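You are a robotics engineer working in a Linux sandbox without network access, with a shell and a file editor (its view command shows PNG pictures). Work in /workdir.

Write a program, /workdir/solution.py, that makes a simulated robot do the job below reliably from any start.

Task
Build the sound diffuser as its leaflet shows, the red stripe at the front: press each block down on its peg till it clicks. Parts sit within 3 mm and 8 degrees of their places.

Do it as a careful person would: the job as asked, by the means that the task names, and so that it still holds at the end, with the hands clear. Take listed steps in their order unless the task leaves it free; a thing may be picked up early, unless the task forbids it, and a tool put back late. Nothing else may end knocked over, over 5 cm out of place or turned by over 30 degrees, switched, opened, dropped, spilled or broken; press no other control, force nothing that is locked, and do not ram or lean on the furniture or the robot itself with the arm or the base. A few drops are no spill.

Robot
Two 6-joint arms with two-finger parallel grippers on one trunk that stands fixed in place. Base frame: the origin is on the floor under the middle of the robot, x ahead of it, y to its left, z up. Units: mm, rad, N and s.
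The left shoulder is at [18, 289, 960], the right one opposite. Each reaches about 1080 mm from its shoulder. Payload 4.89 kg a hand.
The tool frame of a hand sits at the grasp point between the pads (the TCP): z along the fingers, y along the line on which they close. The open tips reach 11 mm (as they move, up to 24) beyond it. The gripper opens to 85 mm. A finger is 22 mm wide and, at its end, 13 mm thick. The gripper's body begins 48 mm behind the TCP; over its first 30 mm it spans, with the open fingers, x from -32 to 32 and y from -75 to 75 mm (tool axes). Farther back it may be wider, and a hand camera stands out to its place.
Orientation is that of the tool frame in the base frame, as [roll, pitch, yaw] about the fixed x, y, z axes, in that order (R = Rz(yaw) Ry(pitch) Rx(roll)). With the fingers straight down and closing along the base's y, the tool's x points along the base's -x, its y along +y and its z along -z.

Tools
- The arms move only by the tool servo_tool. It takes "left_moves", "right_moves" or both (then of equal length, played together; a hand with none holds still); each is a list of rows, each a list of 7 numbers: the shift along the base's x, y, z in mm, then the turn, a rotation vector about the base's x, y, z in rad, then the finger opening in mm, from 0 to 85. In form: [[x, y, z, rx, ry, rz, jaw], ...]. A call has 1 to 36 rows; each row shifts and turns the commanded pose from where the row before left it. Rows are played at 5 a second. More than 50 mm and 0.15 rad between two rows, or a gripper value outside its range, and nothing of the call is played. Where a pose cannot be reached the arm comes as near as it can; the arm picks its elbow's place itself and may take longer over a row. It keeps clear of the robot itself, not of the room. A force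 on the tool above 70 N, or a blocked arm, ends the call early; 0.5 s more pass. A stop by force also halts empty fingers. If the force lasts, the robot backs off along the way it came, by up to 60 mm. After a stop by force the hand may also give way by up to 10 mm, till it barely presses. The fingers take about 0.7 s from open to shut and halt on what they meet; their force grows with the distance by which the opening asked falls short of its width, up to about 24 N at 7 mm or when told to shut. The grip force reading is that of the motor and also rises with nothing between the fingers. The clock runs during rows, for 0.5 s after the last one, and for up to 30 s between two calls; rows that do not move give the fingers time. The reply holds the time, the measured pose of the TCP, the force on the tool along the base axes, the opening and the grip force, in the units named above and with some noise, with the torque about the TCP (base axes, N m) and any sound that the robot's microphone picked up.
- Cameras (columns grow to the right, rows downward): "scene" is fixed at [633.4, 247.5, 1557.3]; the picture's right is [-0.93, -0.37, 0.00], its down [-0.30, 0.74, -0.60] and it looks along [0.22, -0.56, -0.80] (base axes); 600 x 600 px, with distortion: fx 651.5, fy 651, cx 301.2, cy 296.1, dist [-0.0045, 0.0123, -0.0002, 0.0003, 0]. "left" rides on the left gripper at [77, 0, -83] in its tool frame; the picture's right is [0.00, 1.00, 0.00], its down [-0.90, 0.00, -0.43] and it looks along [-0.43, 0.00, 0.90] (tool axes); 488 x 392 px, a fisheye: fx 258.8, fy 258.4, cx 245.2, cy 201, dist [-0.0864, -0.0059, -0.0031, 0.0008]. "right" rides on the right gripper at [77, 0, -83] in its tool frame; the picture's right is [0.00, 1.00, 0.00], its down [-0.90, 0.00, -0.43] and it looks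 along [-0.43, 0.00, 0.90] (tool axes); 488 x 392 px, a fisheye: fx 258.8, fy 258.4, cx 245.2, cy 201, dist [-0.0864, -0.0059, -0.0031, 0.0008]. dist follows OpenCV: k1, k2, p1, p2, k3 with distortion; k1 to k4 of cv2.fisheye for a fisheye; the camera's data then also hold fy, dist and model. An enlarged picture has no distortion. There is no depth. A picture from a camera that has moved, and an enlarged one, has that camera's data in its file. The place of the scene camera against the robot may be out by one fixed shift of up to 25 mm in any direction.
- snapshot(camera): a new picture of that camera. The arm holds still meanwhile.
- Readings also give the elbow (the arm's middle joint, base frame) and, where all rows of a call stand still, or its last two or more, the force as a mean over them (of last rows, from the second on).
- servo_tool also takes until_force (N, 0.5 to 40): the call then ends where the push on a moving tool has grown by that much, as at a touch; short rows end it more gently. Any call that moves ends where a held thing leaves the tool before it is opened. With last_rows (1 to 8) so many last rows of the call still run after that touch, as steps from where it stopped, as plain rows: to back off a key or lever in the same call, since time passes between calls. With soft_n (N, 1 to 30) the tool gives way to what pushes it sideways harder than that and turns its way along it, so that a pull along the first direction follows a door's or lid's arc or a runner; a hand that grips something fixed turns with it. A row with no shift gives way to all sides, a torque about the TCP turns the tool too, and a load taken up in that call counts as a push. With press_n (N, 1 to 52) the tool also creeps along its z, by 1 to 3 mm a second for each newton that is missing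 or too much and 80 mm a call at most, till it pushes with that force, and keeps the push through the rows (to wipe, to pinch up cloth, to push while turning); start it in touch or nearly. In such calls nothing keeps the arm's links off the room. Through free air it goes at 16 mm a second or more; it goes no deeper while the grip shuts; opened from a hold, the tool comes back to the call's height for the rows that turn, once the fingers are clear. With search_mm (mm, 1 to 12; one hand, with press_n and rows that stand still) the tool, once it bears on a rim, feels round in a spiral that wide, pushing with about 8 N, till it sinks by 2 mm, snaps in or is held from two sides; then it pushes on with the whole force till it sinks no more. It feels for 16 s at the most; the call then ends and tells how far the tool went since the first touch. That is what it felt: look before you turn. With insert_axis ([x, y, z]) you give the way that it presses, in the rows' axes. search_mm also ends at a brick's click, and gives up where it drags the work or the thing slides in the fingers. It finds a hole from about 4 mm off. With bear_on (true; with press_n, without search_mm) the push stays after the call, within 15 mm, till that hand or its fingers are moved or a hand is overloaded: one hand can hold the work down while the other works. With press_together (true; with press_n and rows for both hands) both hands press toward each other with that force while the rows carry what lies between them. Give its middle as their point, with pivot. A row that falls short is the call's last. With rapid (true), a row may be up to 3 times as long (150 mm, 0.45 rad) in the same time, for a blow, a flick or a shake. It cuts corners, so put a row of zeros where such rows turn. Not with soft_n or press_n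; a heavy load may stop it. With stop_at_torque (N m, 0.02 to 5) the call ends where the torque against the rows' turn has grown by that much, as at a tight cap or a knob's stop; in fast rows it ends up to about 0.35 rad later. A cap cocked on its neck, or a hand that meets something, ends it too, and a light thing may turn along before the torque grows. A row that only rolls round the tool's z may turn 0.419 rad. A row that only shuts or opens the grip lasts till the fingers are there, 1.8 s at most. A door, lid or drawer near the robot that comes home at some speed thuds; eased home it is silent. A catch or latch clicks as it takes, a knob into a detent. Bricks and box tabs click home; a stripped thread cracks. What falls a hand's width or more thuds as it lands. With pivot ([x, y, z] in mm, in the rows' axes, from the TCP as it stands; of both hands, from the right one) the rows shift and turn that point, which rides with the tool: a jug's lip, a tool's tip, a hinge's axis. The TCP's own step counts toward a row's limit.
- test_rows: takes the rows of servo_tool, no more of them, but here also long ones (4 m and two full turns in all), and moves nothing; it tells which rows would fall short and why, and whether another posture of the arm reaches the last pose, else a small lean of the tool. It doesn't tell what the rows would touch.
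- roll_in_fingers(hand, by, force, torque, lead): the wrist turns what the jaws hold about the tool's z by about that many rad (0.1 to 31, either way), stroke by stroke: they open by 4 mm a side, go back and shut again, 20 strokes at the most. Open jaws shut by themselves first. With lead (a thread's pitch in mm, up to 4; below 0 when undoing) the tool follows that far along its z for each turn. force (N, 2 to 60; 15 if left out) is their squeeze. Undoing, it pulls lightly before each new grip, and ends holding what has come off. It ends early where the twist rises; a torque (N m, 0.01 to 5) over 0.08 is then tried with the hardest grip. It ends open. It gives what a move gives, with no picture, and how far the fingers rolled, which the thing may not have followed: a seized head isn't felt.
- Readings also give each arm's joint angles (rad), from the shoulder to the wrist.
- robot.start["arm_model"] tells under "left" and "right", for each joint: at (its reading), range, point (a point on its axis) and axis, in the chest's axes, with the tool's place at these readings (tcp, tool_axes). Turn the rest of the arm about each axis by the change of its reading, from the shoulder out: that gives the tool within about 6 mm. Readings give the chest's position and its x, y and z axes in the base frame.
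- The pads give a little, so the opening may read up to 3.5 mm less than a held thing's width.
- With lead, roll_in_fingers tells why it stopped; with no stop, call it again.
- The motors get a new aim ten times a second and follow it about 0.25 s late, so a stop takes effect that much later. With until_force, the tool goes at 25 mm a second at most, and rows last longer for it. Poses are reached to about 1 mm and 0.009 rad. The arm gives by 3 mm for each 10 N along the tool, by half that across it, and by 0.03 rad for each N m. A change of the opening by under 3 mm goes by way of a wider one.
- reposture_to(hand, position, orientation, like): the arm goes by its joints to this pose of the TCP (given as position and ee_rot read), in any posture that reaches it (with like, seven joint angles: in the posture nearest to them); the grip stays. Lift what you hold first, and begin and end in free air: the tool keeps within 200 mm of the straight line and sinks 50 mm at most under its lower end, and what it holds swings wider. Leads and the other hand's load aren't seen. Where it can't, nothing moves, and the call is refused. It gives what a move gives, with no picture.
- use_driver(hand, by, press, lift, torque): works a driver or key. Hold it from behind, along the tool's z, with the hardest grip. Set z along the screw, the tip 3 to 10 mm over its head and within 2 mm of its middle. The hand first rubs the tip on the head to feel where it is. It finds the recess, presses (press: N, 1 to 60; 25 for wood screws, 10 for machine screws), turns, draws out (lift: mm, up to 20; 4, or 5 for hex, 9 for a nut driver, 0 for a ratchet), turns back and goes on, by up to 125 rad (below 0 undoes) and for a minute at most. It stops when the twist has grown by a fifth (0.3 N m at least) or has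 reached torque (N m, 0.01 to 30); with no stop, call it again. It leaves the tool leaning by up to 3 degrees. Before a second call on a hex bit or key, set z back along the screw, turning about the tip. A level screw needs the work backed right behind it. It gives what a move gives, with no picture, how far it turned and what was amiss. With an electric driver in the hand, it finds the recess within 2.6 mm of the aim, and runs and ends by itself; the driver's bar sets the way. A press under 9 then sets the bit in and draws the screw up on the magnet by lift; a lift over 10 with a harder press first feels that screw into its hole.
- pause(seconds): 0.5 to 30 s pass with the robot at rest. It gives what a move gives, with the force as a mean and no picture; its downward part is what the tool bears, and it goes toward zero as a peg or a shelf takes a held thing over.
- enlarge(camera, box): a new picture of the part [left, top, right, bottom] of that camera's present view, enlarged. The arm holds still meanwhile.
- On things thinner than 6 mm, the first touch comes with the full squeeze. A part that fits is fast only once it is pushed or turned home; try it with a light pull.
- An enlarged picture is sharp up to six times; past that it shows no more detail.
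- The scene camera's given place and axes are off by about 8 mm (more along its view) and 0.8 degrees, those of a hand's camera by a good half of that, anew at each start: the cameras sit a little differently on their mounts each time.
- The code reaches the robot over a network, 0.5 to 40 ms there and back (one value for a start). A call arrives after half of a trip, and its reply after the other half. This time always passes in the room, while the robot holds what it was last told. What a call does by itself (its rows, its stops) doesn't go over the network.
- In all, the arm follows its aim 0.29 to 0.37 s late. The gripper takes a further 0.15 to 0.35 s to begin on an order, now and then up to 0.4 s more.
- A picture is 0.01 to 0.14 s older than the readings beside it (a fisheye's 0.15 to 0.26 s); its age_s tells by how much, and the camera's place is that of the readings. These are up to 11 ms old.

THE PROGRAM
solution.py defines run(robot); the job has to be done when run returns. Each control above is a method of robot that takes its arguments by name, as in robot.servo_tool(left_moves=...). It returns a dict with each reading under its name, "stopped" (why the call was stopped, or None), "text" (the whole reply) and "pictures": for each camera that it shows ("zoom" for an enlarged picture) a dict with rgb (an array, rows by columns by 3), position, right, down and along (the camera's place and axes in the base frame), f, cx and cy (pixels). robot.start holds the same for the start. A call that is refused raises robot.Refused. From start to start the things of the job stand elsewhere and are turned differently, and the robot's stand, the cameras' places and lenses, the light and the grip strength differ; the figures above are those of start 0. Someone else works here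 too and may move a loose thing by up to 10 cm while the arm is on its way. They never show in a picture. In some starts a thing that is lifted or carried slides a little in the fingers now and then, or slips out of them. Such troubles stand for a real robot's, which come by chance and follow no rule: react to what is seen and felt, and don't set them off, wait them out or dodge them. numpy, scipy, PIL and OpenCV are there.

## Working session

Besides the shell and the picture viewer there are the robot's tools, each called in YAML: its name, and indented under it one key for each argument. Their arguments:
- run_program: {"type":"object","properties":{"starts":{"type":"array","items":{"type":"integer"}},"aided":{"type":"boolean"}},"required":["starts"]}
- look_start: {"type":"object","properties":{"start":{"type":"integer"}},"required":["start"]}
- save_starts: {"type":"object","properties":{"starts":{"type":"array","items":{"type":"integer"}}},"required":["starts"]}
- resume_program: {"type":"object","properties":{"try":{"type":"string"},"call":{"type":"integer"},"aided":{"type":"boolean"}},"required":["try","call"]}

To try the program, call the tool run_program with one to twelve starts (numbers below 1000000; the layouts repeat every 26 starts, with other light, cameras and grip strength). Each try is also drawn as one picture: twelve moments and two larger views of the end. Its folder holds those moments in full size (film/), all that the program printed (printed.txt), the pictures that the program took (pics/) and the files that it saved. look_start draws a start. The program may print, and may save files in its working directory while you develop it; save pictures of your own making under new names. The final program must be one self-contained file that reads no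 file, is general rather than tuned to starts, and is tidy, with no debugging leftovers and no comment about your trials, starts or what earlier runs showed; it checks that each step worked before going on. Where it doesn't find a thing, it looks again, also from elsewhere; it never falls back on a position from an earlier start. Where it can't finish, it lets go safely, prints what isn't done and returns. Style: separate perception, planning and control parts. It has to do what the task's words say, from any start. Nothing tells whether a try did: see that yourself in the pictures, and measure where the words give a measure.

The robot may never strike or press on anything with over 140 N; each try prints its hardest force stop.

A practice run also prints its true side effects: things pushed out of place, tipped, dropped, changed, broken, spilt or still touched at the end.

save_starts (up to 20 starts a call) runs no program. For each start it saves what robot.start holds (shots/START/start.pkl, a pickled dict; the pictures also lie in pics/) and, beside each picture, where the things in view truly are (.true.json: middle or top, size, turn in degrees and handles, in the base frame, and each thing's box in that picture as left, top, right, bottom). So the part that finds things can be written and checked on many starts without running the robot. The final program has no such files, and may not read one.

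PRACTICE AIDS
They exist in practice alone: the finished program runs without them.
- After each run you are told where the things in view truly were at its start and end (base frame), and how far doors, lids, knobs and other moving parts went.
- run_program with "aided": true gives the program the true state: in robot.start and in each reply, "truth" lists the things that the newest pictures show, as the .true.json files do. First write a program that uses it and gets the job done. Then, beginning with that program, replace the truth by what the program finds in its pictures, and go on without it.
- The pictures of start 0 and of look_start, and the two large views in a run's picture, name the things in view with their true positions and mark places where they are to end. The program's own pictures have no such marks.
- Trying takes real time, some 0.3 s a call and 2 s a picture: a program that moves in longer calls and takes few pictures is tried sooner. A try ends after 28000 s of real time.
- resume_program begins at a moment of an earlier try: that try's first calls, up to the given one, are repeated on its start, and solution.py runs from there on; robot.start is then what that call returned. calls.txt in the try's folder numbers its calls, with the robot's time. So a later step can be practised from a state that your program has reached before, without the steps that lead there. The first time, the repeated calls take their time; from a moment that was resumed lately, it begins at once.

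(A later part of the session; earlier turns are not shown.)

```bash
cd /workdir && sed -n 1080,1560p solution.py
```

```text
# ======================================================================================
# Planning
# ======================================================================================

PAD = np.array([0.0, 0.0, tip_reach(BLOCK_WIDTH) - 10.0])  # the part of the pads that is aimed
PICK_OPENINGS, RELEASE_OPENING, HANDLE_OPENING = (58.0, 49.0), 45.0, 64.0
LEANS = (0.0, 0.2, -0.2, 0.35, -0.35, 0.5, -0.5, 0.65, -0.65, 0.8, -0.8, 0.95, -0.95)
SINKS, HANDLE_SINK = (11.0, 7.0, 4.0), 3.0
DRAG_DISTANCES, DRAG_TURNS = (50.0, 90.0, 130.0, 170.0), sorted(np.arange(-7, 9) * np.pi / 8, key=abs)
TABLE_MARGIN, FORESIGHT = 15.0, 2
LEAST_ROOM, AMPLE_ROOM, SWIVEL_ROOM, HEADROOM, SHYING = 2.0, 7.0, 4.0, 16.0, 0.8


@lru_cache
def hand_skin(opening):
    """Points on the hand in the tool's frame, and the extra room that each is to be given."""
    closing = Pose(UP * max(tip_reach(BLOCK_WIDTH) - tip_reach(opening), 0.0), np.eye(3))
    parts = [(box.carried_by(closing).skin(6), 0.0) for box in finger_boxes(opening)]
    parts += [(box.skin(10), 3.0) for box in BODY_BOXES] + [(box.skin(14), 7.0) for box in WRIST_BOXES]
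    return (np.vstack([points for points, _ in parts]),
            np.concatenate([np.full(len(points), extra) for points, extra in parts]))


def gap(points, extra, obstacles, limit):
    """The least distance between the points and the obstacles, up to a limit."""
    middle = points.mean(0)
    radius = np.linalg.norm(points - middle, axis=1).max() + np.max(extra)
    for box in obstacles:
        low = points[:, 2] - extra < box.top + limit
        if low.any() and box.distance(middle) < radius + limit:
            limit = min(limit, (box.distance(points[low]) - np.broadcast_to(extra, len(points))[low]).min())
    return limit


def grip_on(block, lean, sink, short=0.0):
    """The tool's pose in a block's frame, with the pads this far under its top and short of its axis."""
    axes = hand_axes(0.0, lean)
    return Pose(UP * (block.half[2] - sink) - axes @ (PAD + UP * short), axes)


def top_grips(block):
    """Merit and pose of the grips by which a standing block can be seated."""
    return [(0.12 * sink - 1.4 * abs(lean), grip_on(block, lean, sink)) for lean in LEANS for sink in SINKS]


def all_grips(block):
    """Merit and pose of grips from every side, at either end of a block and at its middle."""
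    middle = block.half[2]
    return [(-0.1 * short - 0.01 * abs(sink - middle), grip_on(block, lean, sink, short))
            for short in (0.0, 11.0) for sink in (middle, SINKS[0], 2 * middle - SINKS[0])
            for lean in np.arange(32) * np.pi / 16]


def backed_off(tool, distance=40.0):
    """The pose from which the hand comes down to this one, staying in the plane of its pads."""
    closing = tool.R[:, 1]
    return tool.shifted(distance * unit(UP - closing * closing[2]))


def best(options):
    """Of tuples that begin with a merit or None, the one with the highest merit."""
    return max((option for option in options if option[0] is not None), key=lambda option: option[0], default=None)


def first_of(options):
    """The first option that is not None."""
    return next(filter(None, options), None)


@dataclass
class Move:
    """One block's way: how it is held, the poses in which it is left and taken, and its peg if it is seated.

    The fingers come to it with this opening; if they come shut, they drag it.
    """
    grip: Pose
    goal: Pose
    peg: tuple = None
    block: Block = None
    start: Pose = None
    opening: float = None


@dataclass
class Swivel:
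    """The board's way round: its poses, the points that its rim passes and the blocks that stand there."""
    path: list
    swept: np.ndarray
    in_way: list


class Planner:
    """Chooses moves and ways that the arm can reach without touching anything."""

    def __init__(self, kinematics, scene):
        self.kinematics, self.scene = kinematics, scene

    def supposing(self, gone, added=()):
        """A planner for the scene with some blocks taken away, and others added."""
        return Planner(self.kinematics, replace(self.scene, loose=[*self.scene.without(*gone).loose, *added]))

    def room(self, tool, opening, obstacles):
        """How much room the hand and the wrist have at this pose."""
        points, extra = hand_skin(opening)
        points = np.vstack([tool.apply(points), self.kinematics.posture(tool)[2]])
        extra = np.append(extra, [self.kinematics.LINK_RADIUS] * 3)
        over_table = (points[:, 2] - extra).min() - self.scene.board.table
        return gap(points, extra, obstacles, min(over_table, AMPLE_ROOM))

    def aloft(self, tool):
        """The pose above this one at which the hand clears every block, wherever one may stand."""
        scene = self.scene
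        tops = [box.top for box in scene.blocks()] + [scene.board.table + max(BLOCK_HEIGHT.values())]
        return tool.raised(max(max(tops) + HEADROOM - tool.apply(hand_skin(BLOCK_WIDTH)[0])[:, 2].min(), 0.0))

    def lift_over(self, tool):
        """How much higher than this pose the hand and its load must be to be over everything near them."""
        scene = self.scene
        points = tool.apply(np.vstack([hand_skin(BLOCK_WIDTH)[0], scene.load.skin(10)]))
        lift = scene.board.table + HEADROOM - points[:, 2].min()
        for box in scene.blocks() + [scene.board.plate(), *scene.board.free_pegs()]:
            shadow = cv2.boxPoints(cv2.minAreaRect(box.corners()[:, :2].astype(np.float32)))
            offsets = points[:, :2] - shadow[0]
            sides = shadow[[1, 3]] - shadow[0]
            lengths = np.linalg.norm(sides, axis=1)
            along = offsets @ unit(sides).T
            over = ((along > -HEADROOM) & (along < lengths + HEADROOM)).all(1)
            lift = max(lift, box.top + HEADROOM - points[over, 2].min(initial=np.inf))
        return lift

    def carrying(self, poses):
        """The poses, raised so that the load stays low till a few poses before something is to be passed."""
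        poses = [pose.raised(-pose.p[2]) for pose in poses]
        lifts = [self.lift_over(pose) for pose in poses]
        return [pose.raised(max(lifts[:index + FORESIGHT + 1])) for index, pose in enumerate(poses)]

    def merit(self, tool, opening, obstacles):
        """How good a pose is to work in; None if the arm cannot come down to it freely."""
        if tool.R[2, 2] > -0.5 or not all(self.kinematics.reaches(tool.raised(h), 0.6) for h in (0, 135)):
            return None
        distances = (0.0,) if abs(tool.R[2, 1]) < 0.05 else (0.0, 20.0, 40.0)
        room = min(self.room(backed_off(tool, distance), opening, obstacles) for distance in distances)
        roll, tilt = abs(self.kinematics.posture(tool)[1]), np.arccos(min(-tool.R[2, 2], 1.0))
        failures = sum(map(tool.near, self.scene.tried))
        return None if room < LEAST_ROOM else -12.0 / room - 0.1 * roll - 0.5 * tilt ** 2 - 0.7 * failures

    def best_pick(self, blocks, grip):
        """Merit, block, pose and opening of the best way to take one of the blocks with this grip.

        Blocks near the board go first, so that the others need not be carried over them.
        """
        obstacles, plate = self.scene.obstacles(), self.scene.board.plate()
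        found = [(self.merit(pose @ grip, opening, obstacles), block, pose, opening)
                 for block in blocks for pose in block.graspable_turns() for opening in PICK_OPENINGS]
        return best((merit - 0.004 * plate.distance(pose.p).clip(0), block, pose, opening)
                    for merit, block, pose, opening in found if merit is not None)

    def best_drop(self, goals, grip):
        """Merit, pose and peg of the best way to leave a block that is held with this grip."""
        obstacles = self.scene.obstacles()
        found = [(self.merit(pose @ grip, RELEASE_OPENING, obstacles), bonus, pose, peg)
                 for bonus, block, peg in goals for pose in block.graspable_turns()]
        return best((merit + bonus, pose, peg) for merit, bonus, pose, peg in found if merit is not None)

    def best_move(self, blocks, grips, goals):
        """The best move of one of the blocks, with one of the grips, to one of the goals; or None."""
        move, record, perfect = None, -np.inf, -12.0 / AMPLE_ROOM
        for bonus, grip in grips:
            pick = self.best_pick(blocks, grip) if bonus + 2 * perfect > record else None
            if pick and bonus + pick[0] + perfect > record:
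                drop = self.supposing([pick[1]]).best_drop(goals, grip)
                if drop and bonus + pick[0] + drop[0] > record:
                    move, record = Move(grip, *drop[1:], *pick[1:]), bonus + pick[0] + drop[0]
        return move

    def free_spots(self):
        """Places on the table within easy reach, the roomiest first."""
        scene = self.scene
        places = [place for place in WORK_AREA[::4, ::4].reshape(-1, 2) if scene.inland(place) > TABLE_MARGIN]
        points = at_height(np.array(places), scene.board.table + 10)
        room = np.min([box.distance(points) - 0.15 * (box.top - scene.board.table) for box in scene.solids()], 0)
        far = np.linalg.norm((points - self.kinematics.base)[:, :2], axis=1) - 0.85 * self.kinematics.length
        spots = []
        for index in np.argsort(0.1 * np.maximum(far, 0) - np.minimum(room, 110)):
            if room[index] > 35 and all(np.linalg.norm(points[index] - spot) > 60 for spot in spots):
                spots.append(points[index])
        return [spot - UP * 10 for spot in spots[:5]]

    def rests(self, block, spots, tilt):
        """Goals for a block on the spots: standing, or lying with its top towards the robot."""
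        obstacles = self.scene.without(block).obstacles()
        goals = [(-0.3 * rank, block.resting(spot, self.kinematics.bearing(spot) + np.pi + yaw, tilt), None)
                 for rank, spot in enumerate(spots) for yaw in ((0.0, 0.8, -0.8) if tilt else (0.0, 0.8))]
        return [goal for goal in goals if gap(goal[1].skin(20), 0.0, obstacles, 20.0) > 8]

    def seating(self):
        """A move that seats a block of the colour that is due, or None."""
        scene, colour = self.scene, self.scene.next_colour()
        blocks = [block for block in scene.loose if block.colour == colour and block.upright]
        goals = [(0.0, scene.board.seat(peg, colour), peg) for peg in scene.open_pegs(colour)]
        goals = [goal for goal in goals if not goal[1].overlaps(scene.loose, -2.0)]
        return self.best_move(blocks, top_grips(blocks[0]), goals) if blocks else None

    def standing(self, block, spots):
        """A move that stands the block on one of the spots, or None."""
        grips = top_grips(block) if block.upright else all_grips(block)
        return self.best_move([block], grips, self.rests(block, spots, 0.0))

    def laying(self, block, spots):
        """A move that lays a fallen block on one of the spots, such that it can be stood up from there; or None."""
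        grips = [(bonus, grip) for bonus, grip in all_grips(block) if self.best_pick([block], grip)]
        for bonus, place, _ in self.rests(block, spots, np.pi / 2):
            elsewhere = np.linalg.norm(place.pose.apply(UP * 30) - block.pose.apply(UP * 30)) > 25
            move = elsewhere and self.best_move([block], grips, [(bonus, place, None)])
            if move and self.supposing([block], [place]).standing(place, spots):
                return move
        return None

    def shifting(self, block, spots):
        return self.standing(block, spots) or (None if block.upright else self.laying(block, spots))

    def unloading(self, origin):
        """A move that leaves the block in the hand where it stood before, or on a free spot; or None."""
        scene, spots, grip = self.scene, self.free_spots(), self.scene.load.pose.inverse()
        back = [(0.0, origin, None)] if scene.stands(origin) and scene.has_room_for(origin) else []
        for goals in (back, self.rests(origin, spots, 0.0), self.rests(origin, spots, np.pi / 2)):
            drop = self.best_drop(goals, grip)
            if drop:
                return Move(grip, *drop[1:])
        return None

    def righting(self, blocks):
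        """A move that gets on with standing one of these fallen blocks up, or None."""
        return first_of(self.shifting(block, self.supposing([block]).free_spots()) for block in blocks)

    def due_move(self):
        """A move that seats a block of the colour that is due, or rights one that is needed for that."""
        scene = self.scene
        return self.seating() or self.righting(
            [block for block in scene.loose if not scene.stands(block)
             and (block.colour == scene.next_colour() or block.overlaps([scene.board.plate()], -20.0))])

    def making_way(self, block, gone=()):
        """A move that shifts a block so that, with some others gone too, a due move can be made; or None."""
        for spot in self.free_spots():
            move = self.shifting(block, [spot])
            if move and self.supposing([block, *gone], [block.posed(move.goal)]).due_move():
                return move
        return None

    def uncrowding(self, wanted):
        """A move that shifts one of the fewest other blocks that keep a due move from being made, or None."""
        scene, colour = self.scene, self.scene.next_colour()
        crowded = np.array([block.pose.p for block in wanted]
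                           + [scene.board.seat(peg, colour).pose.p for peg in scene.open_pegs(colour)])
        in_way = sorted(scene.without(*wanted).loose, key=lambda block: -block.distance(crowded).min())
        if not self.supposing(in_way).due_move():
            return None
        for block in list(in_way):
            fewer = [other for other in in_way if other is not block]
            in_way = fewer if self.supposing(fewer).due_move() else in_way
        return first_of(self.making_way(block, in_way) for block in reversed(in_way))

    def next_move(self):
        """Rights a fallen block or seats one, else shifts a block to make way for that.  None if nothing helps."""
        scene = self.scene
        wanted = [block for block in scene.loose if block.colour == scene.next_colour()]
        fallen = [block for block in scene.loose if not scene.stands(block)]
        return (self.righting(fallen) or self.seating()
                or first_of(self.making_way(block) for block in wanted if scene.stands(block))
                or self.uncrowding(wanted)
                or first_of(self.dragging(block) for block in scene.loose
                            if (block in fallen or block in wanted) and block.level and not self.righting([block])))

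    def fingertips_on(self, block, shift=np.zeros(3)):
        """The best pose for the shut fingertips to rest on a block's top and go along with it, or None."""
        obstacles = [box for box in self.scene.obstacles() if not box.pose.near(block.pose)]
        top, options = block.pose.p + UP / (np.abs(block.pose.R[2]) / block.half).max(), []
        for turned, lean in itertools.product(np.arange(8) * np.pi / 4, LEANS):
            axes = hand_axes(self.scene.board.pose.yaw + turned, lean)
            tool = Pose(top - axes @ [np.sign(lean) * FINGER_WIDTH / 2, 0.0, tip_reach(SHUT)], axes)
            merits = [self.merit(tool.shifted(share * shift), SHUT, obstacles) for share in (0.0, 0.5, 1.0)]
            options += [] if None in merits else [(min(merits), tool)]
        return best(options)[1] if options else None

    def dragging(self, block):
        """A move that draws a block under the shut fingertips to where it can be gripped, or None."""
        scene, obstacles, skin = self.scene, self.scene.without(block).obstacles(), block.skin(10)
        least = gap(skin, 0.0, obstacles, 8.0) - 0.5

        def serves(shift):
            place = block.posed(block.pose.shifted(shift))
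            return (scene.inland(place.pose.p) > min(scene.inland(block.pose.p), TABLE_MARGIN)
                    and self.supposing([block], [place]).righting([place]))

        for distance, turned in itertools.product(DRAG_DISTANCES, DRAG_TURNS):
            shift = -distance * turn_z(self.kinematics.bearing(block.pose.p) + turned)[:, 0]
            swept = np.vstack([skin + share * shift for share in np.linspace(0, 1, 25)])
            tool = self.fingertips_on(block, shift) if gap(swept, 0.0, obstacles, 8.0) > least else None
            if tool and serves(0.7 * shift) and serves(shift):
                return Move(block.pose.inverse() @ tool, block.pose.shifted(shift), None, block, block.pose, SHUT)
        return None

    def viewpoint(self, point, turned, lean, distance):
        """A pose within reach from which the camera sees a point from about this side and distance."""
        bearing = self.kinematics.bearing(point)
        axes = hand_axes(bearing + turned, lean)
        pose = self.aloft(Pose(point - axes @ (unit(np.array([-0.22, 0.0, 1.0])) * distance + CAMERA_PLACE), axes))
        nearer = [pose.shifted(-shift * turn_z(bearing)[:, 0]) for shift in range(0, 300, 10)]
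        return next(filter(self.kinematics.reaches, nearer), pose)

    def passage(self, peg):
        """Shifts from a peg's seat that lead a block down to the peg, shying from each neighbour's rim."""
        board, shifts = self.scene.board, []
        for colour, rim in reversed(BLOCK_HEIGHT.items()):
            steps = [np.subtract(peg, other) for other, built in board.built.items() if built == colour]
            steps = [step / np.abs(step).sum() ** 2 for step in steps if np.abs(step).max() == 1]
            if steps:
                rows, columns = np.sum(steps, 0).clip(-1, 1)
                aside = board.pose.R @ [columns, rows, 0.0] * SHYING
                shifts += [aside + UP * (rim + 4), aside + UP * (rim - 3)]
        return shifts + [UP * (PEG_HEIGHT + 4)]

    def way(self, start, end, opening):
        """Poses that lead up from start and across to above end, or None.  A load is carried no higher than need be."""
        scene, kinematics = self.scene, self.kinematics

        def crossing(stops):
            return [pose for a, b in zip(stops, stops[1:]) for pose in kinematics.line(a, b, 20.0)]

        def free(pose):
            return (kinematics.reaches(pose, -0.6) and self.room(pose, opening, scene.fixtures) > 0
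                    and not (scene.load and scene.load.carried_by(pose).overlaps(scene.fixtures, -5.0)))

        for radius in (np.inf, 820.0, 740.0, 660.0, 580.0):
            stops = [start, kinematics.drawn_in(start, radius), kinematics.drawn_in(end, radius), end]
            if scene.load:
                stops = self.carrying([start, *crossing(stops)])
            else:
                level = max(self.aloft(pose.raised(-500)).p[2] for pose in (start, end))
                stops = [pose.raised(max(level - pose.p[2], 0.0)) for pose in stops]
            if all(map(free, crossing(stops))):
                return stops
        return None

    def swivel(self):
        """The best way for the board to slide a little and turn its stripe to the front, or None."""
        scene, board, options = self.scene, self.scene.board, []
        turns = np.linspace(0, board.turn_to_front, int(abs(board.turn_to_front) / 0.06) + 2)
        rim = Box(flat_pose(0, 0, -PLATE[2] / 2, 0), PLATE / 2).skin(12)
        rim = rim[np.abs(rim[:, :2] / PLATE[:2]).max(1) > 0.49]
        least = gap(board.pose.apply(rim), 0.0, scene.fixtures, 10.0) - 1
        for shift in grid_of((40, 10), (40, 10), 0, 0, 0, 0)[:, :3]:
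            slides = np.linspace(0, 1, int(np.linalg.norm(shift) / 5), endpoint=False)
            path = ([board.pose.shifted(share * shift) for share in slides]
                    + [board.pose.shifted(shift) @ flat_pose(0, 0, 0, yaw) for yaw in turns])
            swept = np.vstack([pose.apply(rim) for pose in path])
            if gap(swept, 0.0, scene.fixtures, 10.0) > least:
                in_way = [block for block in scene.loose if block.distance(swept).min() < SWIVEL_ROOM]
                options.append((-len(in_way) - np.linalg.norm(shift) / 45, Swivel(path, swept, in_way)))
        return best(options)[1] if options else None

    def stroke(self, path):
        """The tool's poses for as much of the board's path as one grip on two of its pegs allows, or None."""
        scene, board, strokes = self.scene, self.scene.board, []
        for lean, handle in itertools.product(LEANS[:5], board.handles()):
            grip = board.pose.inverse() @ handle.pose @ grip_on(handle, lean, HANDLE_SINK - 10 * abs(lean))
            cost = 40 * abs(lean) + 0.1 * np.linalg.norm(grip.p[:2])
            promising = not strokes or len(path) - cost > best(strokes)[0]
            if promising and self.room(board.pose @ grip, HANDLE_OPENING, board.blocks()) > LEAST_ROOM:
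                tools = list(itertools.takewhile(
                    lambda tool: self.merit(tool, HANDLE_OPENING, scene.fixtures + scene.loose) is not None,
                    (pose @ grip for pose in path)))
                strokes += [(len(tools) - cost, tools)] if len(tools) > min(5, len(path) - 1) else []
        return best(strokes)[1] if strokes else None

    def clearing(self, block, swept):
        """A move that shifts a block out of the board's way, or gets on with standing it up; or None."""
        scene, obstacles = self.scene, self.scene.without(block).obstacles()
        if not scene.stands(block):
            return self.righting([block])

        def free(place):
            return (scene.inland(place.pose.p) > TABLE_MARGIN and place.distance(swept).min() > 2 * SWIVEL_ROOM
                    and gap(place.skin(10), 0.0, obstacles, 20.0) > 14)

        shifts = sorted(grid_of((160, 10), (160, 10), 0, 0, 0, 0)[:, :3], key=np.linalg.norm)
        places = itertools.islice(filter(free, (block.posed(block.pose.shifted(shift)) for shift in shifts)), 12)
        goals = [(-0.02 * np.linalg.norm(place.pose.p - block.pose.p), place, None) for place in places]
        return self.best_move([block], top_grips(block), goals)


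# ======================================================================================
# Control
# ======================================================================================


class Trouble(Exception):
    """A step did not work."""


class Arm:
    """One arm with its gripper, its senses and its camera."""
    MOST_ROWS, SETTLING_ROWS = 36, 2

    def __init__(self, robot, side):
        self.robot, self.side = robot, side
        self.kinematics = Kinematics(robot.start["arm_model"][side], np.array(robot.start["chest position"]))
        self.reading = robot.start
        self.jaw = min(self.opening, WIDE_OPEN)
        self.aim = self.pose
        self.clicks = self.pops = 0  # how often a block was heard to click on, and to pop loose
        picture = robot.start["pictures"][side]
        axes = np.column_stack([picture[key] for key in ("right", "down", "along")])
        self.lens = Lens(picture)
        self.camera = Camera(Pose(CAMERA_PLACE, Rotation.from_matrix(self.pose.R.T @ axes).as_matrix()))

    @property
    def pose(self):
        angles = self.reading[self.side + "_ee_rot"]
        return Pose(np.array(self.reading[self.side + "_position"], float),
                    Rotation.from_euler("xyz", angles).as_matrix())

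    @property
    def opening(self):
        return self.reading[self.side + "_opening"]

    @property
    def force(self):
        return np.array(self.reading.get(self.side + "_mean force", self.reading[self.side + "_force"]))

    @property
    def empty_handed(self):
        """Whether shut fingers have lost what they held."""
        return self.opening < BLOCK_WIDTH / 2 or "left the tool" in (self.reading.get("stopped") or "")

    def look(self, mask, at=None):
        """A view of the hand camera: the whole picture, or enlarged around some points."""
        if at is None:
            picture = self.robot.snapshot(camera=self.side)["pictures"][self.side]
        else:
            pixels = self.lens.project((self.pose @ self.camera.mount).local(at))
            half = np.clip(np.ptp(pixels, axis=0).max() / 2, 40, 150)
            middle = np.clip((pixels.min(0) + pixels.max(0)) / 2, half, self.lens.size - half)
            box = [int(edge) for edge in (*(middle - half), *(middle + half))]
            picture = self.robot.enlarge(camera=self.side, box=box)["pictures"]["zoom"]
        return View(picture, self.camera, self.pose, mask)

    def play(self, rows, **options):
        """Plays rows; true if nothing stopped them."""
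        for first in range(0, len(rows), self.MOST_ROWS):
            moves = [[float(value) for value in row] for row in rows[first:first + self.MOST_ROWS]]
            try:
                self.reading = self.robot.servo_tool(**{self.side + "_moves": moves}, **options)
            except self.robot.Refused as refusal:
                self.aim = self.pose
                raise Trouble(f"a move was refused ({refusal})") from refusal
            heard = str(self.reading.get("heard") or "")
            self.clicks += heard.count("snap")
            self.pops += heard.count("pop")
            if self.reading["stopped"]:
                self.aim = self.pose
                return False
        return True

    def follow(self, poses, step=40.0, settle=True, **options):
        """Moves through the poses in straight lines; true if it got to the last one."""
        rows = []
        for goal in poses:
            for pose in self.kinematics.line(self.aim, goal, step):
                rows.append([*(pose.p - self.aim.p), *turn_vector(pose.R @ self.aim.R.T), self.jaw])
                self.aim = pose
        rows = [row for row in rows if any(np.abs(row[:6]) > 1e-6)]
        if settle:
            rows += [[0.0] * 6 + [self.jaw]] * self.SETTLING_ROWS
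        return self.play(rows, **options)

    def home_in(self, goal, tries=4):
        """Takes up what the servo leaves of the way to a pose nearby."""
        for _ in range(tries):
            pose = self.pose
```

```bash
cd /workdir && sed -n 1560,2080p solution.py
```

```text
            pose = self.pose
            shift, rotation = goal.p - pose.p, turn_vector(goal.R @ pose.R.T)
            if np.linalg.norm(shift[:2]) < 0.35 and abs(shift[2]) < 1.0 and np.linalg.norm(rotation) < 0.005:
                break
            self.follow([Pose(self.aim.p + shift, turn(rotation) @ self.aim.R)])

    def set_jaw(self, opening):
        self.jaw = opening
        self.play([[0.0] * 6 + [opening]] * 3)


class Pilot:
    """Takes the hand where it is to go, and notices when its load is lost."""

    def __init__(self, arm, planner):
        self.arm, self.planner, self.scene = arm, planner, planner.scene

    @property
    def held(self):
        return self.scene.load.carried_by(self.arm.pose)

    def move(self, poses, step=40.0, **options):
        """Moves straight through the poses; true if nothing stopped the hand."""
        free = self.arm.follow(poses, step, **options)
        if self.scene.load and self.arm.empty_handed:
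            self.scene.load = None
            raise Trouble("a block slipped out of the fingers")
        return free

    def rise(self, height, step=40.0, **options):
        return self.move([self.arm.aim.raised(height)], step, **options)

    def get_clear(self):
        """Draws the empty hand up from among the blocks."""
        if self.scene.board and not self.scene.load:
            self.move([backed_off(self.arm.aim, 25.0)], 8.0, settle=False)
            self.move([self.planner.aloft(self.arm.aim)], settle=False)

    def try_to_go(self, pose):
        """Goes to a pose, or as far above it as there is something near; false if there is no way."""
        way = self.planner.way(self.arm.aim, pose, self.arm.jaw) if self.scene.board else [pose]
        if way and not self.move(way):
            raise Trouble("the arm was stopped on its way")
        return bool(way)

    def go(self, pose):
        if not self.try_to_go(pose):
            raise Trouble("there is no free way for the arm")


# A survey's station is a bearing and radius from the shoulder, and the hand's turn and lean.
SURVEYS = [[(bearing, 720, 0.0, 0.0) for bearing in (-0.1, 0.21, 0.52)]
           + [(bearing, 870, 0.0, 0.35) for bearing in (0.52, 0.21, -0.1)],
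           [(bearing, 760, 1.2, 0.0) for bearing in (-0.25, 0.05, 0.35)]
           + [(bearing, 760, -1.2, 0.0) for bearing in (0.7, 0.4, 0.1)]]
SURVEY_HEIGHT = 1000.0
# A close look's station is the hand's turn and lean, and the camera's distance.
ROUND_BOARD = [(0.0, 0.6, 330), (1.2, 0.0, 280), (0.0, 0.0, 280), (-1.2, 0.0, 280)]
ROUND_BLOCK = [(1.8, 0.3, 240), (0.0, 0.45, 250), (-1.8, 0.3, 240)]
BEFORE_LEAFLET = [(0.3, 0.6, 330), (-0.3, 0.6, 330)]


class Scout:
    """Looks about with the hand camera and keeps the scene up to date."""

    def __init__(self, pilot):
        self.pilot, self.arm, self.planner, self.scene = pilot, pilot.arm, pilot.planner, pilot.scene
        self.surveys = itertools.cycle(SURVEYS)
        self.fresh = False  # whether the blocks have only just been surveyed
        self.cleared = np.zeros((0, 3))  # the places where a close look showed no block

    def look(self, at=None):
        load = [self.scene.load] if self.scene.load else []
        return self.arm.look(finger_boxes(self.arm.opening) + BODY_BOXES + load, at)

    def survey(self, stations):
        self.arm.jaw = WIDE_OPEN
        poses = [Pose(self.arm.kinematics.polar(bearing, radius, SURVEY_HEIGHT), hand_axes(bearing + turned, lean))
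                 for bearing, radius, turned, lean in stations]
        views = [self.look() for pose in poses if self.pilot.try_to_go(pose)]
        if not views:
            raise Trouble("there is no place to look from")
        return views

    def look_round(self, points, stations):
        """Enlarged views of the points, from those of the stations that the hand can get to."""
        poses = [self.planner.viewpoint(points.mean(0), *station) for station in stations]
        return [self.look(points) for pose in poses if self.pilot.try_to_go(pose)]

    def explore(self):
        """Finds everything for the first time and reads the leaflet.  Each call looks from other places."""
        scene = self.scene
        views = self.survey(next(self.surveys))
        self.arm.camera.table_paint = table_paint(views)
        self.measure_board(views)
        table, screens = scene.board.table, scene.board.solids()
        leaflet, feeder = find_leaflet(views, table, screens), find_feeder(views, table, screens)
        if not leaflet:
            raise Trouble("the leaflet is not to be seen")
        scene.fixtures = leaflet.solids() + ([feeder.with_label()] if feeder else [])
        self.take_stock(views)
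        resting = scene.loose + [scene.board.plate()] + ([feeder] if feeder else [])
        scene.tabletop = cv2.convexHull(np.vstack([box.corners()[:, :2] for box in resting]).astype(np.float32))
        panel = leaflet.drawn(CORNERS * PLATE * [0.6, 0.6, 0.0])
        scene.pattern = (read_pattern(leaflet, views, scene.loose)
                         or read_pattern(leaflet, self.look_round(panel, BEFORE_LEAFLET), scene.loose))
        if not scene.pattern:
            raise Trouble("the leaflet cannot be read")

    def measure_board(self, views):
        """Finds the board, and fits the camera's mount to close views of it."""
        scene, camera, mount = self.scene, self.arm.camera, self.arm.camera.mount
        scene.board = find_board(views, find_table(views), {})
        close = self.look_round(scene.board.plate().corners(12), ROUND_BOARD) if scene.board else []
        board = calibrate(scene.board, close, views) if len(close) > 2 else None
        if not board or not Match.of(board, close, []).sure:
            camera.mount = mount
            raise Trouble("the board is not to be seen")
        scene.board = board

    def take_stock(self, views=None):
        """Finds out where the board and the blocks are now, with a second survey if one is not enough."""
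        scene, views = self.scene, views or self.survey(SURVEYS[0])
        board = relocate_board(scene, views) or relocate_board(scene, self.survey(SURVEYS[1]))
        if not board:
            raise Trouble("the board is not to be seen")
        scene.board = board
        confirm_blocks(scene, views)
        self.find_blocks(views)
        if scene.lacking():
            more = self.survey(SURVEYS[1])
            self.find_blocks(more)
            views = views + more
        for index, block in enumerate(scene.loose):
            close = [] if block.upright else self.look_round(block.corners(15), ROUND_BLOCK)
            scene.loose[index] = oriented(block, views + close, scene.without(block).solids())
        self.fresh = True

    def find_blocks(self, views):
        """Adds the blocks that the scene lacks, with a closer look at the doubtful ones, new places first."""
        scene = self.scene
        doubtful = add_resting_blocks(scene, views)
        for colour in scene.lacking():
            found = suspects(doubtful, views, colour, scene)
            for suspect in sorted(found, key=lambda block: sum(block.distance(self.cleared) < 0))[:4]:
                if scene.lacks(colour) and not self.confirm(suspect):
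                    self.cleared = np.vstack([self.cleared, suspect.pose.p])

    def confirm(self, suspect):
        """Looks closely at a suspected block; true if it is one, which then is added to the scene."""
        close = self.look_round(suspect.corners(25), ROUND_BLOCK)
        if close:
            block, match = fit_closely(suspect, close, self.scene)
            if match.sure and match.edges > 0.76 and self.scene.has_room_for(block):
                self.scene.loose.append(block)
                return True
        return False

    def check_block(self, block, pose):
        """Measures a block from just above it."""
        view = self.look()
        found, match = track(block.posed(pose), [view], self.scene.without(block).solids())
        if not match.plausible:
            raise Trouble("a block is not where it was")
        self.check_others(view, block)
        return found

    def check_others(self, view, *known):
        """Makes sure that the board and the other loose blocks in a view are where they were."""
        scene, fresh, self.fresh = self.scene, self.fresh, False
        if fresh:
            return
        if Match.of(scene.board, [view], scene.loose + scene.fixtures).refuted:
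            raise Trouble("the board has been moved")
        if any(Match.of(block, [view], scene.without(block).solids()).refuted for block in scene.without(*known).loose):
            raise Trouble("a block has been moved")

    def check_board(self, reach):
        """Measures the board from just above it."""
        scene = self.scene
        board, match = track(scene.board, [self.look()], scene.loose, reach, reach / 100)
        if match.edges < 0.55:
            raise Trouble("the board is not where it was")
        scene.board = board

    def check_load(self):
        """Measures how the block sits in the fingers, if it shows well enough."""
        held = self.pilot.held
        found, match = track_held(held, self.arm.look([], held.corners(7)), self.scene.solids())
        if match.sight >= 30:
            if match.edges < 0.5:
                raise Trouble("a block does not sit in the fingers as it should")
            self.scene.load = found.carried_by(self.arm.pose.inverse())

    def check_work(self):
        """Makes sure that every block that was seated shows on its peg."""
        scene = self.scene
        views = self.look_round(scene.board.plate().corners(40), ROUND_BOARD[1:])
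        board, match = track(scene.board, views, scene.fixtures) if views else (None, None)
        if not board or not match.sure:
            raise Trouble("the board is not where it was")
        seated = {peg: colour for peg, colour in board.built.items()
                  if not Match.of(board.seat(peg, colour), views, board.solids()).refuted}
        scene.board = Board(board.pose, seated)
        if len(seated) < len(board.built):
            raise Trouble("a block has left its peg")


LEFT_HAND_AWAY = Pose(np.array([430.0, 400.0, 1080.0]), hand_axes(0.0))
LIGHT_FORCE, DRAG_FORCE, GUARD_FORCE, PRESS_FORCE, FIRM_FORCE = 3.0, 7.0, 8.0, 13.0, 21.0
MOST_STEPS_A_BLOCK, MOST_REPEATS, MOST_FAILED_TURNS = 40, 6, 4


class Builder:
    """Does the job step by step, and checks each step."""

    def __init__(self, robot):
        self.robot, self.arm, self.scene = robot, Arm(robot, "right"), Scene()
        self.planner = Planner(self.arm.kinematics, self.scene)
        self.pilot = Pilot(self.arm, self.planner)
        self.scout = Scout(self.pilot)
        self.origin = None  # the last block that was gripped, as it was before that
        self.in_doubt = False  # whether things may have moved since they were last seen
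        self.failed_turns = 0  # how often in a row a step in turning the board has failed
        self.pops_heeded = 0
        self.finished = False

    @property
    def fast(self):
        """How many blocks are fast on their pegs, by what has been heard."""
        return self.arm.clicks - self.arm.pops

    def take(self, move):
        """Grips a loose block."""
        arm, scene = self.arm, self.scene
        arm.jaw = move.opening
        self.pilot.go(backed_off(move.start @ move.grip))
        block = self.scout.check_block(move.block, move.start)
        self.grip(block.pose @ move.grip, BLOCK_WIDTH)
        scene.loose = scene.without(move.block).loose
        scene.load, self.origin = block.carried_by(arm.pose.inverse()), block
        self.scout.check_load()

    def grip(self, tool, width):
        """Comes down to a pose from above it and closes the fingers on what is there."""
        arm, entry, opening = self.arm, backed_off(tool), self.arm.jaw
        arm.home_in(entry.raised(self.height_over(entry)), 1)
        lowered = arm.aim.raised(-self.height_over(entry))
        if not self.pilot.move([lowered, lowered.shifted(tool.p - entry.p)], 5.0, until_force=GUARD_FORCE):
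            raise Trouble("the hand met something on its way down")
        arm.home_in(tool, 2)
        arm.set_jaw(SHUT)
        if abs(arm.opening - width) > 4:
            arm.set_jaw(opening)
            raise Trouble("the fingers did not close on what they were to grip")

    def height_over(self, tool):
        return self.arm.pose.p[2] - tool.p[2]

    def seat(self, move):
        """Carries the block to its peg, clicks it on and lets go."""
        scene, on_board = self.scene, self.scene.board.pose.inverse() @ move.goal

        def seated():
            return scene.board.pose @ on_board @ scene.load.pose.inverse()

        self.pilot.go(seated())
        self.measure(8.0)
        for _ in range(4):
            above = seated().raised(self.planner.passage(move.peg)[0][2] + 4)
            level = max(self.arm.aim.p[2], above.p[2])
            self.make_sure_of_room(seated())
            poses = [pose.raised(level - pose.p[2]) for pose in (self.arm.aim, above)] + [above]
            if not self.pilot.move(poses, 5.0, until_force=PRESS_FORCE):
                raise Trouble("the hand met something over the board")
            self.measure(5.0)
            self.make_sure_of_room(seated())
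            if self.click(seated(), self.planner.passage(move.peg)):
                scene.board.built[move.peg], scene.load = scene.load.colour, None
                self.pilot.rise(-1.2, settle=False)
                return self.let_go()
        raise Trouble("a block does not click onto its peg")

    def measure(self, reach):
        self.scout.check_load()
        self.scout.check_board(reach)

    def make_sure_of_room(self, tool):
        room = self.planner.room(tool, RELEASE_OPENING, self.scene.obstacles())
        if room < 0.3 or not self.arm.kinematics.reaches(tool, -0.6):
            raise Trouble("the block has shifted too far in the fingers")

    def thread(self, seated, passage):
        """Lowers the block between its neighbours and onto its peg; true if it went on."""
        arm, pilot, clicks = self.arm, self.pilot, self.arm.clicks
        arm.home_in(seated.shifted(passage[0]))
        poses = [arm.aim.shifted(shift - passage[0]) for shift in passage[1:]]
        if poses and not pilot.move(poses, 3.0, until_force=PRESS_FORCE):
            return False
        for _ in range(3):
            free = pilot.rise(5.0 - self.height_over(seated), 1.2, until_force=PRESS_FORCE)
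            if self.height_over(seated) < 8.0 or arm.clicks > clicks:
                return True
            if not free:
                break
            pilot.move([arm.aim.raised(7.0), arm.aim.shifted(arm.force * [0.25, 0.25, 0.0] + UP * 7.0)], 5.0)
        return False

    def click(self, seated, passage):
        """Brings the block onto its peg and presses it down; true if it was heard to click."""
        arm, clicks = self.arm, self.arm.clicks
        if self.thread(seated, passage):
            for force in (PRESS_FORCE, FIRM_FORCE):
                if arm.clicks == clicks:
                    self.pilot.rise(-0.5 * force - self.height_over(seated), 1.2, until_force=force)
        return arm.clicks > clicks

    def let_go(self, opening=RELEASE_OPENING):
        self.arm.set_jaw(opening)
        self.scene.load = None
        self.pilot.get_clear()

    def set_down(self, move):
        """Carries the block to a place on the table and leaves it there."""
        pilot, scene = self.pilot, self.scene
        pilot.go(move.goal @ scene.load.pose.inverse())
        try:
            self.scout.check_load()
        except Trouble as trouble:
            print(f"Setting it down by feel: {trouble}.")
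        tool = move.goal @ scene.load.pose.inverse()
        scene.loose.append(scene.load.posed(move.goal))
        pilot.move([tool.raised(self.height_over(tool)), tool.raised(6.0)], 5.0, until_force=GUARD_FORCE)
        if self.height_over(tool) > 14:
            raise Trouble("something is in the way of setting a block down")
        self.leave(16.0)

    def leave(self, depth):
        """Lowers the load till it rests on something, and lets go."""
        self.in_doubt = True
        self.pilot.rise(-depth, 1.2, settle=False, until_force=LIGHT_FORCE)
        self.let_go()

    def unload(self):
        """Gets the block in the hand back onto the table."""
        move = self.planner.unloading(self.origin)
        if move:
            self.set_down(move)
        else:
            self.pilot.try_to_go(self.origin.pose @ self.scene.load.pose.inverse())
            self.leave(self.pilot.held.bottom - self.scene.board.table + 10)

    def touch(self, tool, force):
        """Comes down on a block's top with the shut fingertips, till they press with this force."""
        near = tool.raised(12.0)
        if self.pilot.move([tool.raised(self.height_over(tool)), near], 5.0, until_force=force):
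            self.pilot.rise(-16.0 - 0.5 * force, 1.5, until_force=force)

    def press_on(self, block):
        """Presses a block down with the shut fingertips; true if that made it click."""
        tool, clicks = self.planner.fingertips_on(block), self.arm.clicks
        if tool:
            self.arm.jaw = SHUT
            self.pilot.go(tool)
            self.touch(tool, FIRM_FORCE)
            self.pilot.get_clear()
        return self.arm.clicks > clicks

    def drag(self, move):
        """Draws a block over the table under the shut fingertips."""
        arm = self.arm
        arm.jaw = SHUT
        self.pilot.go(move.start @ move.grip)
        tool = self.scout.check_block(move.block, move.start).pose @ move.grip
        self.touch(tool, LIGHT_FORCE)
        if abs(self.height_over(tool)) > 8:
            raise Trouble("the fingertips did not meet the block's top")
        self.in_doubt = True
        end = arm.aim.shifted(move.goal.p - move.start.p)
        arm.follow([end], 4.0, settle=False, press_n=DRAG_FORCE, insert_axis=[0.0, 0.0, -1.0])
        arm.aim = arm.pose
        self.pilot.get_clear()

    def make(self, move):
        self.scene.tried += [move.start @ move.grip, move.goal @ move.grip]
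        if move.opening == SHUT:
            self.drag(move)
        elif move.peg:
            self.take(move)
            self.seat(move)
        else:
            self.take(move)
            self.set_down(move)
        self.scene.tried = []

    def turn_board(self):
        """Slides the board round, or first shifts a block that is in its way; false if neither can be done."""
        planner, swivel = self.planner, self.planner.swivel()
        if not swivel or self.failed_turns == MOST_FAILED_TURNS:
            return False
        move = first_of(planner.clearing(block, swivel.swept) for block in swivel.in_way)
        tools = None if swivel.in_way else planner.stroke(swivel.path)
        self.failed_turns += 1
        if move:
            self.make(move)
        elif tools:
            self.slide_board(tools)
        self.failed_turns = 0
        return bool(move or tools)

    def slide_board(self, tools):
        """Grips two pegs in the first of these poses, and takes the board along through the others."""
        arm, scene, planned = self.arm, self.scene, self.scene.board.pose
        arm.jaw = HANDLE_OPENING
        self.pilot.go(backed_off(tools[0]))
        self.scout.check_board(8.0)
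        self.scout.check_others(self.scout.look())
        tools = [scene.board.pose @ planned.inverse() @ tool for tool in tools]
        self.grip(tools[0], PITCH + PEG_WIDTH)
        start, offset = arm.pose, tools[0].inverse() @ arm.aim
        free = self.pilot.move([tool @ offset for tool in tools[1:]], until_force=PRESS_FORCE)
        moved = arm.pose @ start.inverse() @ scene.board.pose
        scene.board = scene.board.posed(flat_pose(*moved.p[:2], planned.p[2], moved.yaw))
        self.let_go(HANDLE_OPENING)
        if not free:
            raise Trouble("the board met something as it was turned")
        self.scout.check_board(12.0)

    def add_block(self):
        """Seats the next block, or shifts one so that this can be done."""
        move = self.planner.next_move()
        if not move:
            raise Trouble(f"no {self.scene.next_colour()} block can be brought to its peg")
        self.make(move)

    def secure(self):
        """Presses on the seated blocks, the newest first, till as many are fast as are seated."""
        self.pops_heeded = self.arm.pops
        for block in reversed(self.scene.board.blocks()):
            if self.fast < self.scene.seated:
                self.press_on(block)

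    def inspect(self):
        """Makes sure that every block sits on its peg and is fast there."""
        self.scout.check_work()
        self.secure()
        if self.fast < len(PEGS):
            raise Trouble("a block has popped loose on its peg")
        self.finished = True

    def advance(self):
        """Does the step that is due."""
        if not self.scene.next_colour():
            self.inspect()
        elif self.arm.pops > self.pops_heeded:
            self.secure()
        elif not (self.scene.board.askew and self.turn_board()):
            self.add_block()

    def review(self):
        """Looks at everything anew, and presses home a block that has slid onto its own peg."""
        scene = self.scene
        if scene.load:
            self.unload()
        self.pilot.get_clear()
        self.scout.take_stock()
        for block in scene.loose:
            peg = scene.peg_under(block)
            if peg and (self.press_on(block) or self.fast > scene.seated):
                scene.board.built[peg], scene.loose = block.colour, scene.without(block).loose
        self.in_doubt = False

    def pursue(self, step, reached):
        """Repeats a step till a goal is reached, looking again after each trouble, for as long as that gets it on."""
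        steps, troubles, record = 0, [], 0
        while self.in_doubt or not reached():
            try:
                self.review() if self.in_doubt else step()
            except Trouble as trouble:
                self.in_doubt = bool(self.scene.pattern)
                troubles.append(str(trouble))
                if troubles.count(str(trouble)) == MOST_REPEATS:
                    raise
                print(f"Looking again: {trouble}.")
            steps += 1
            if self.scene.seated > record:
                steps, troubles, record = 0, [], self.scene.seated
            elif steps > MOST_STEPS_A_BLOCK:
                raise Trouble("the work is getting nowhere")

    def withdraw(self):
        """Leaves whatever is in the fingers on the table, and takes the hand up."""
        with suppress(Trouble):
            if self.scene.load:
                self.unload()
        with suppress(Trouble):
            if self.scene.load:
                self.leave(self.pilot.held.bottom - self.scene.board.table + 10)
            self.pilot.get_clear()

    def build(self):
        scene = self.scene
        try:
            Arm(self.robot, "left").follow([LEFT_HAND_AWAY], settle=False)
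            self.pursue(self.scout.explore, lambda: scene.pattern)
            self.pursue(self.advance, lambda: self.finished)
            if abs(scene.board.turn_to_front) > FRONT_LIMIT:
                raise Trouble("the red stripe does not face the robot")
            print("Done: all blocks sit on their pegs as the leaflet shows, with the red stripe at the front.")
        except Trouble as trouble:
            print(f"Not done: {trouble}. {scene.seated} of {len(PEGS)} blocks are on their pegs.")
        self.withdraw()


def run(robot):
    Builder(robot).build()
```

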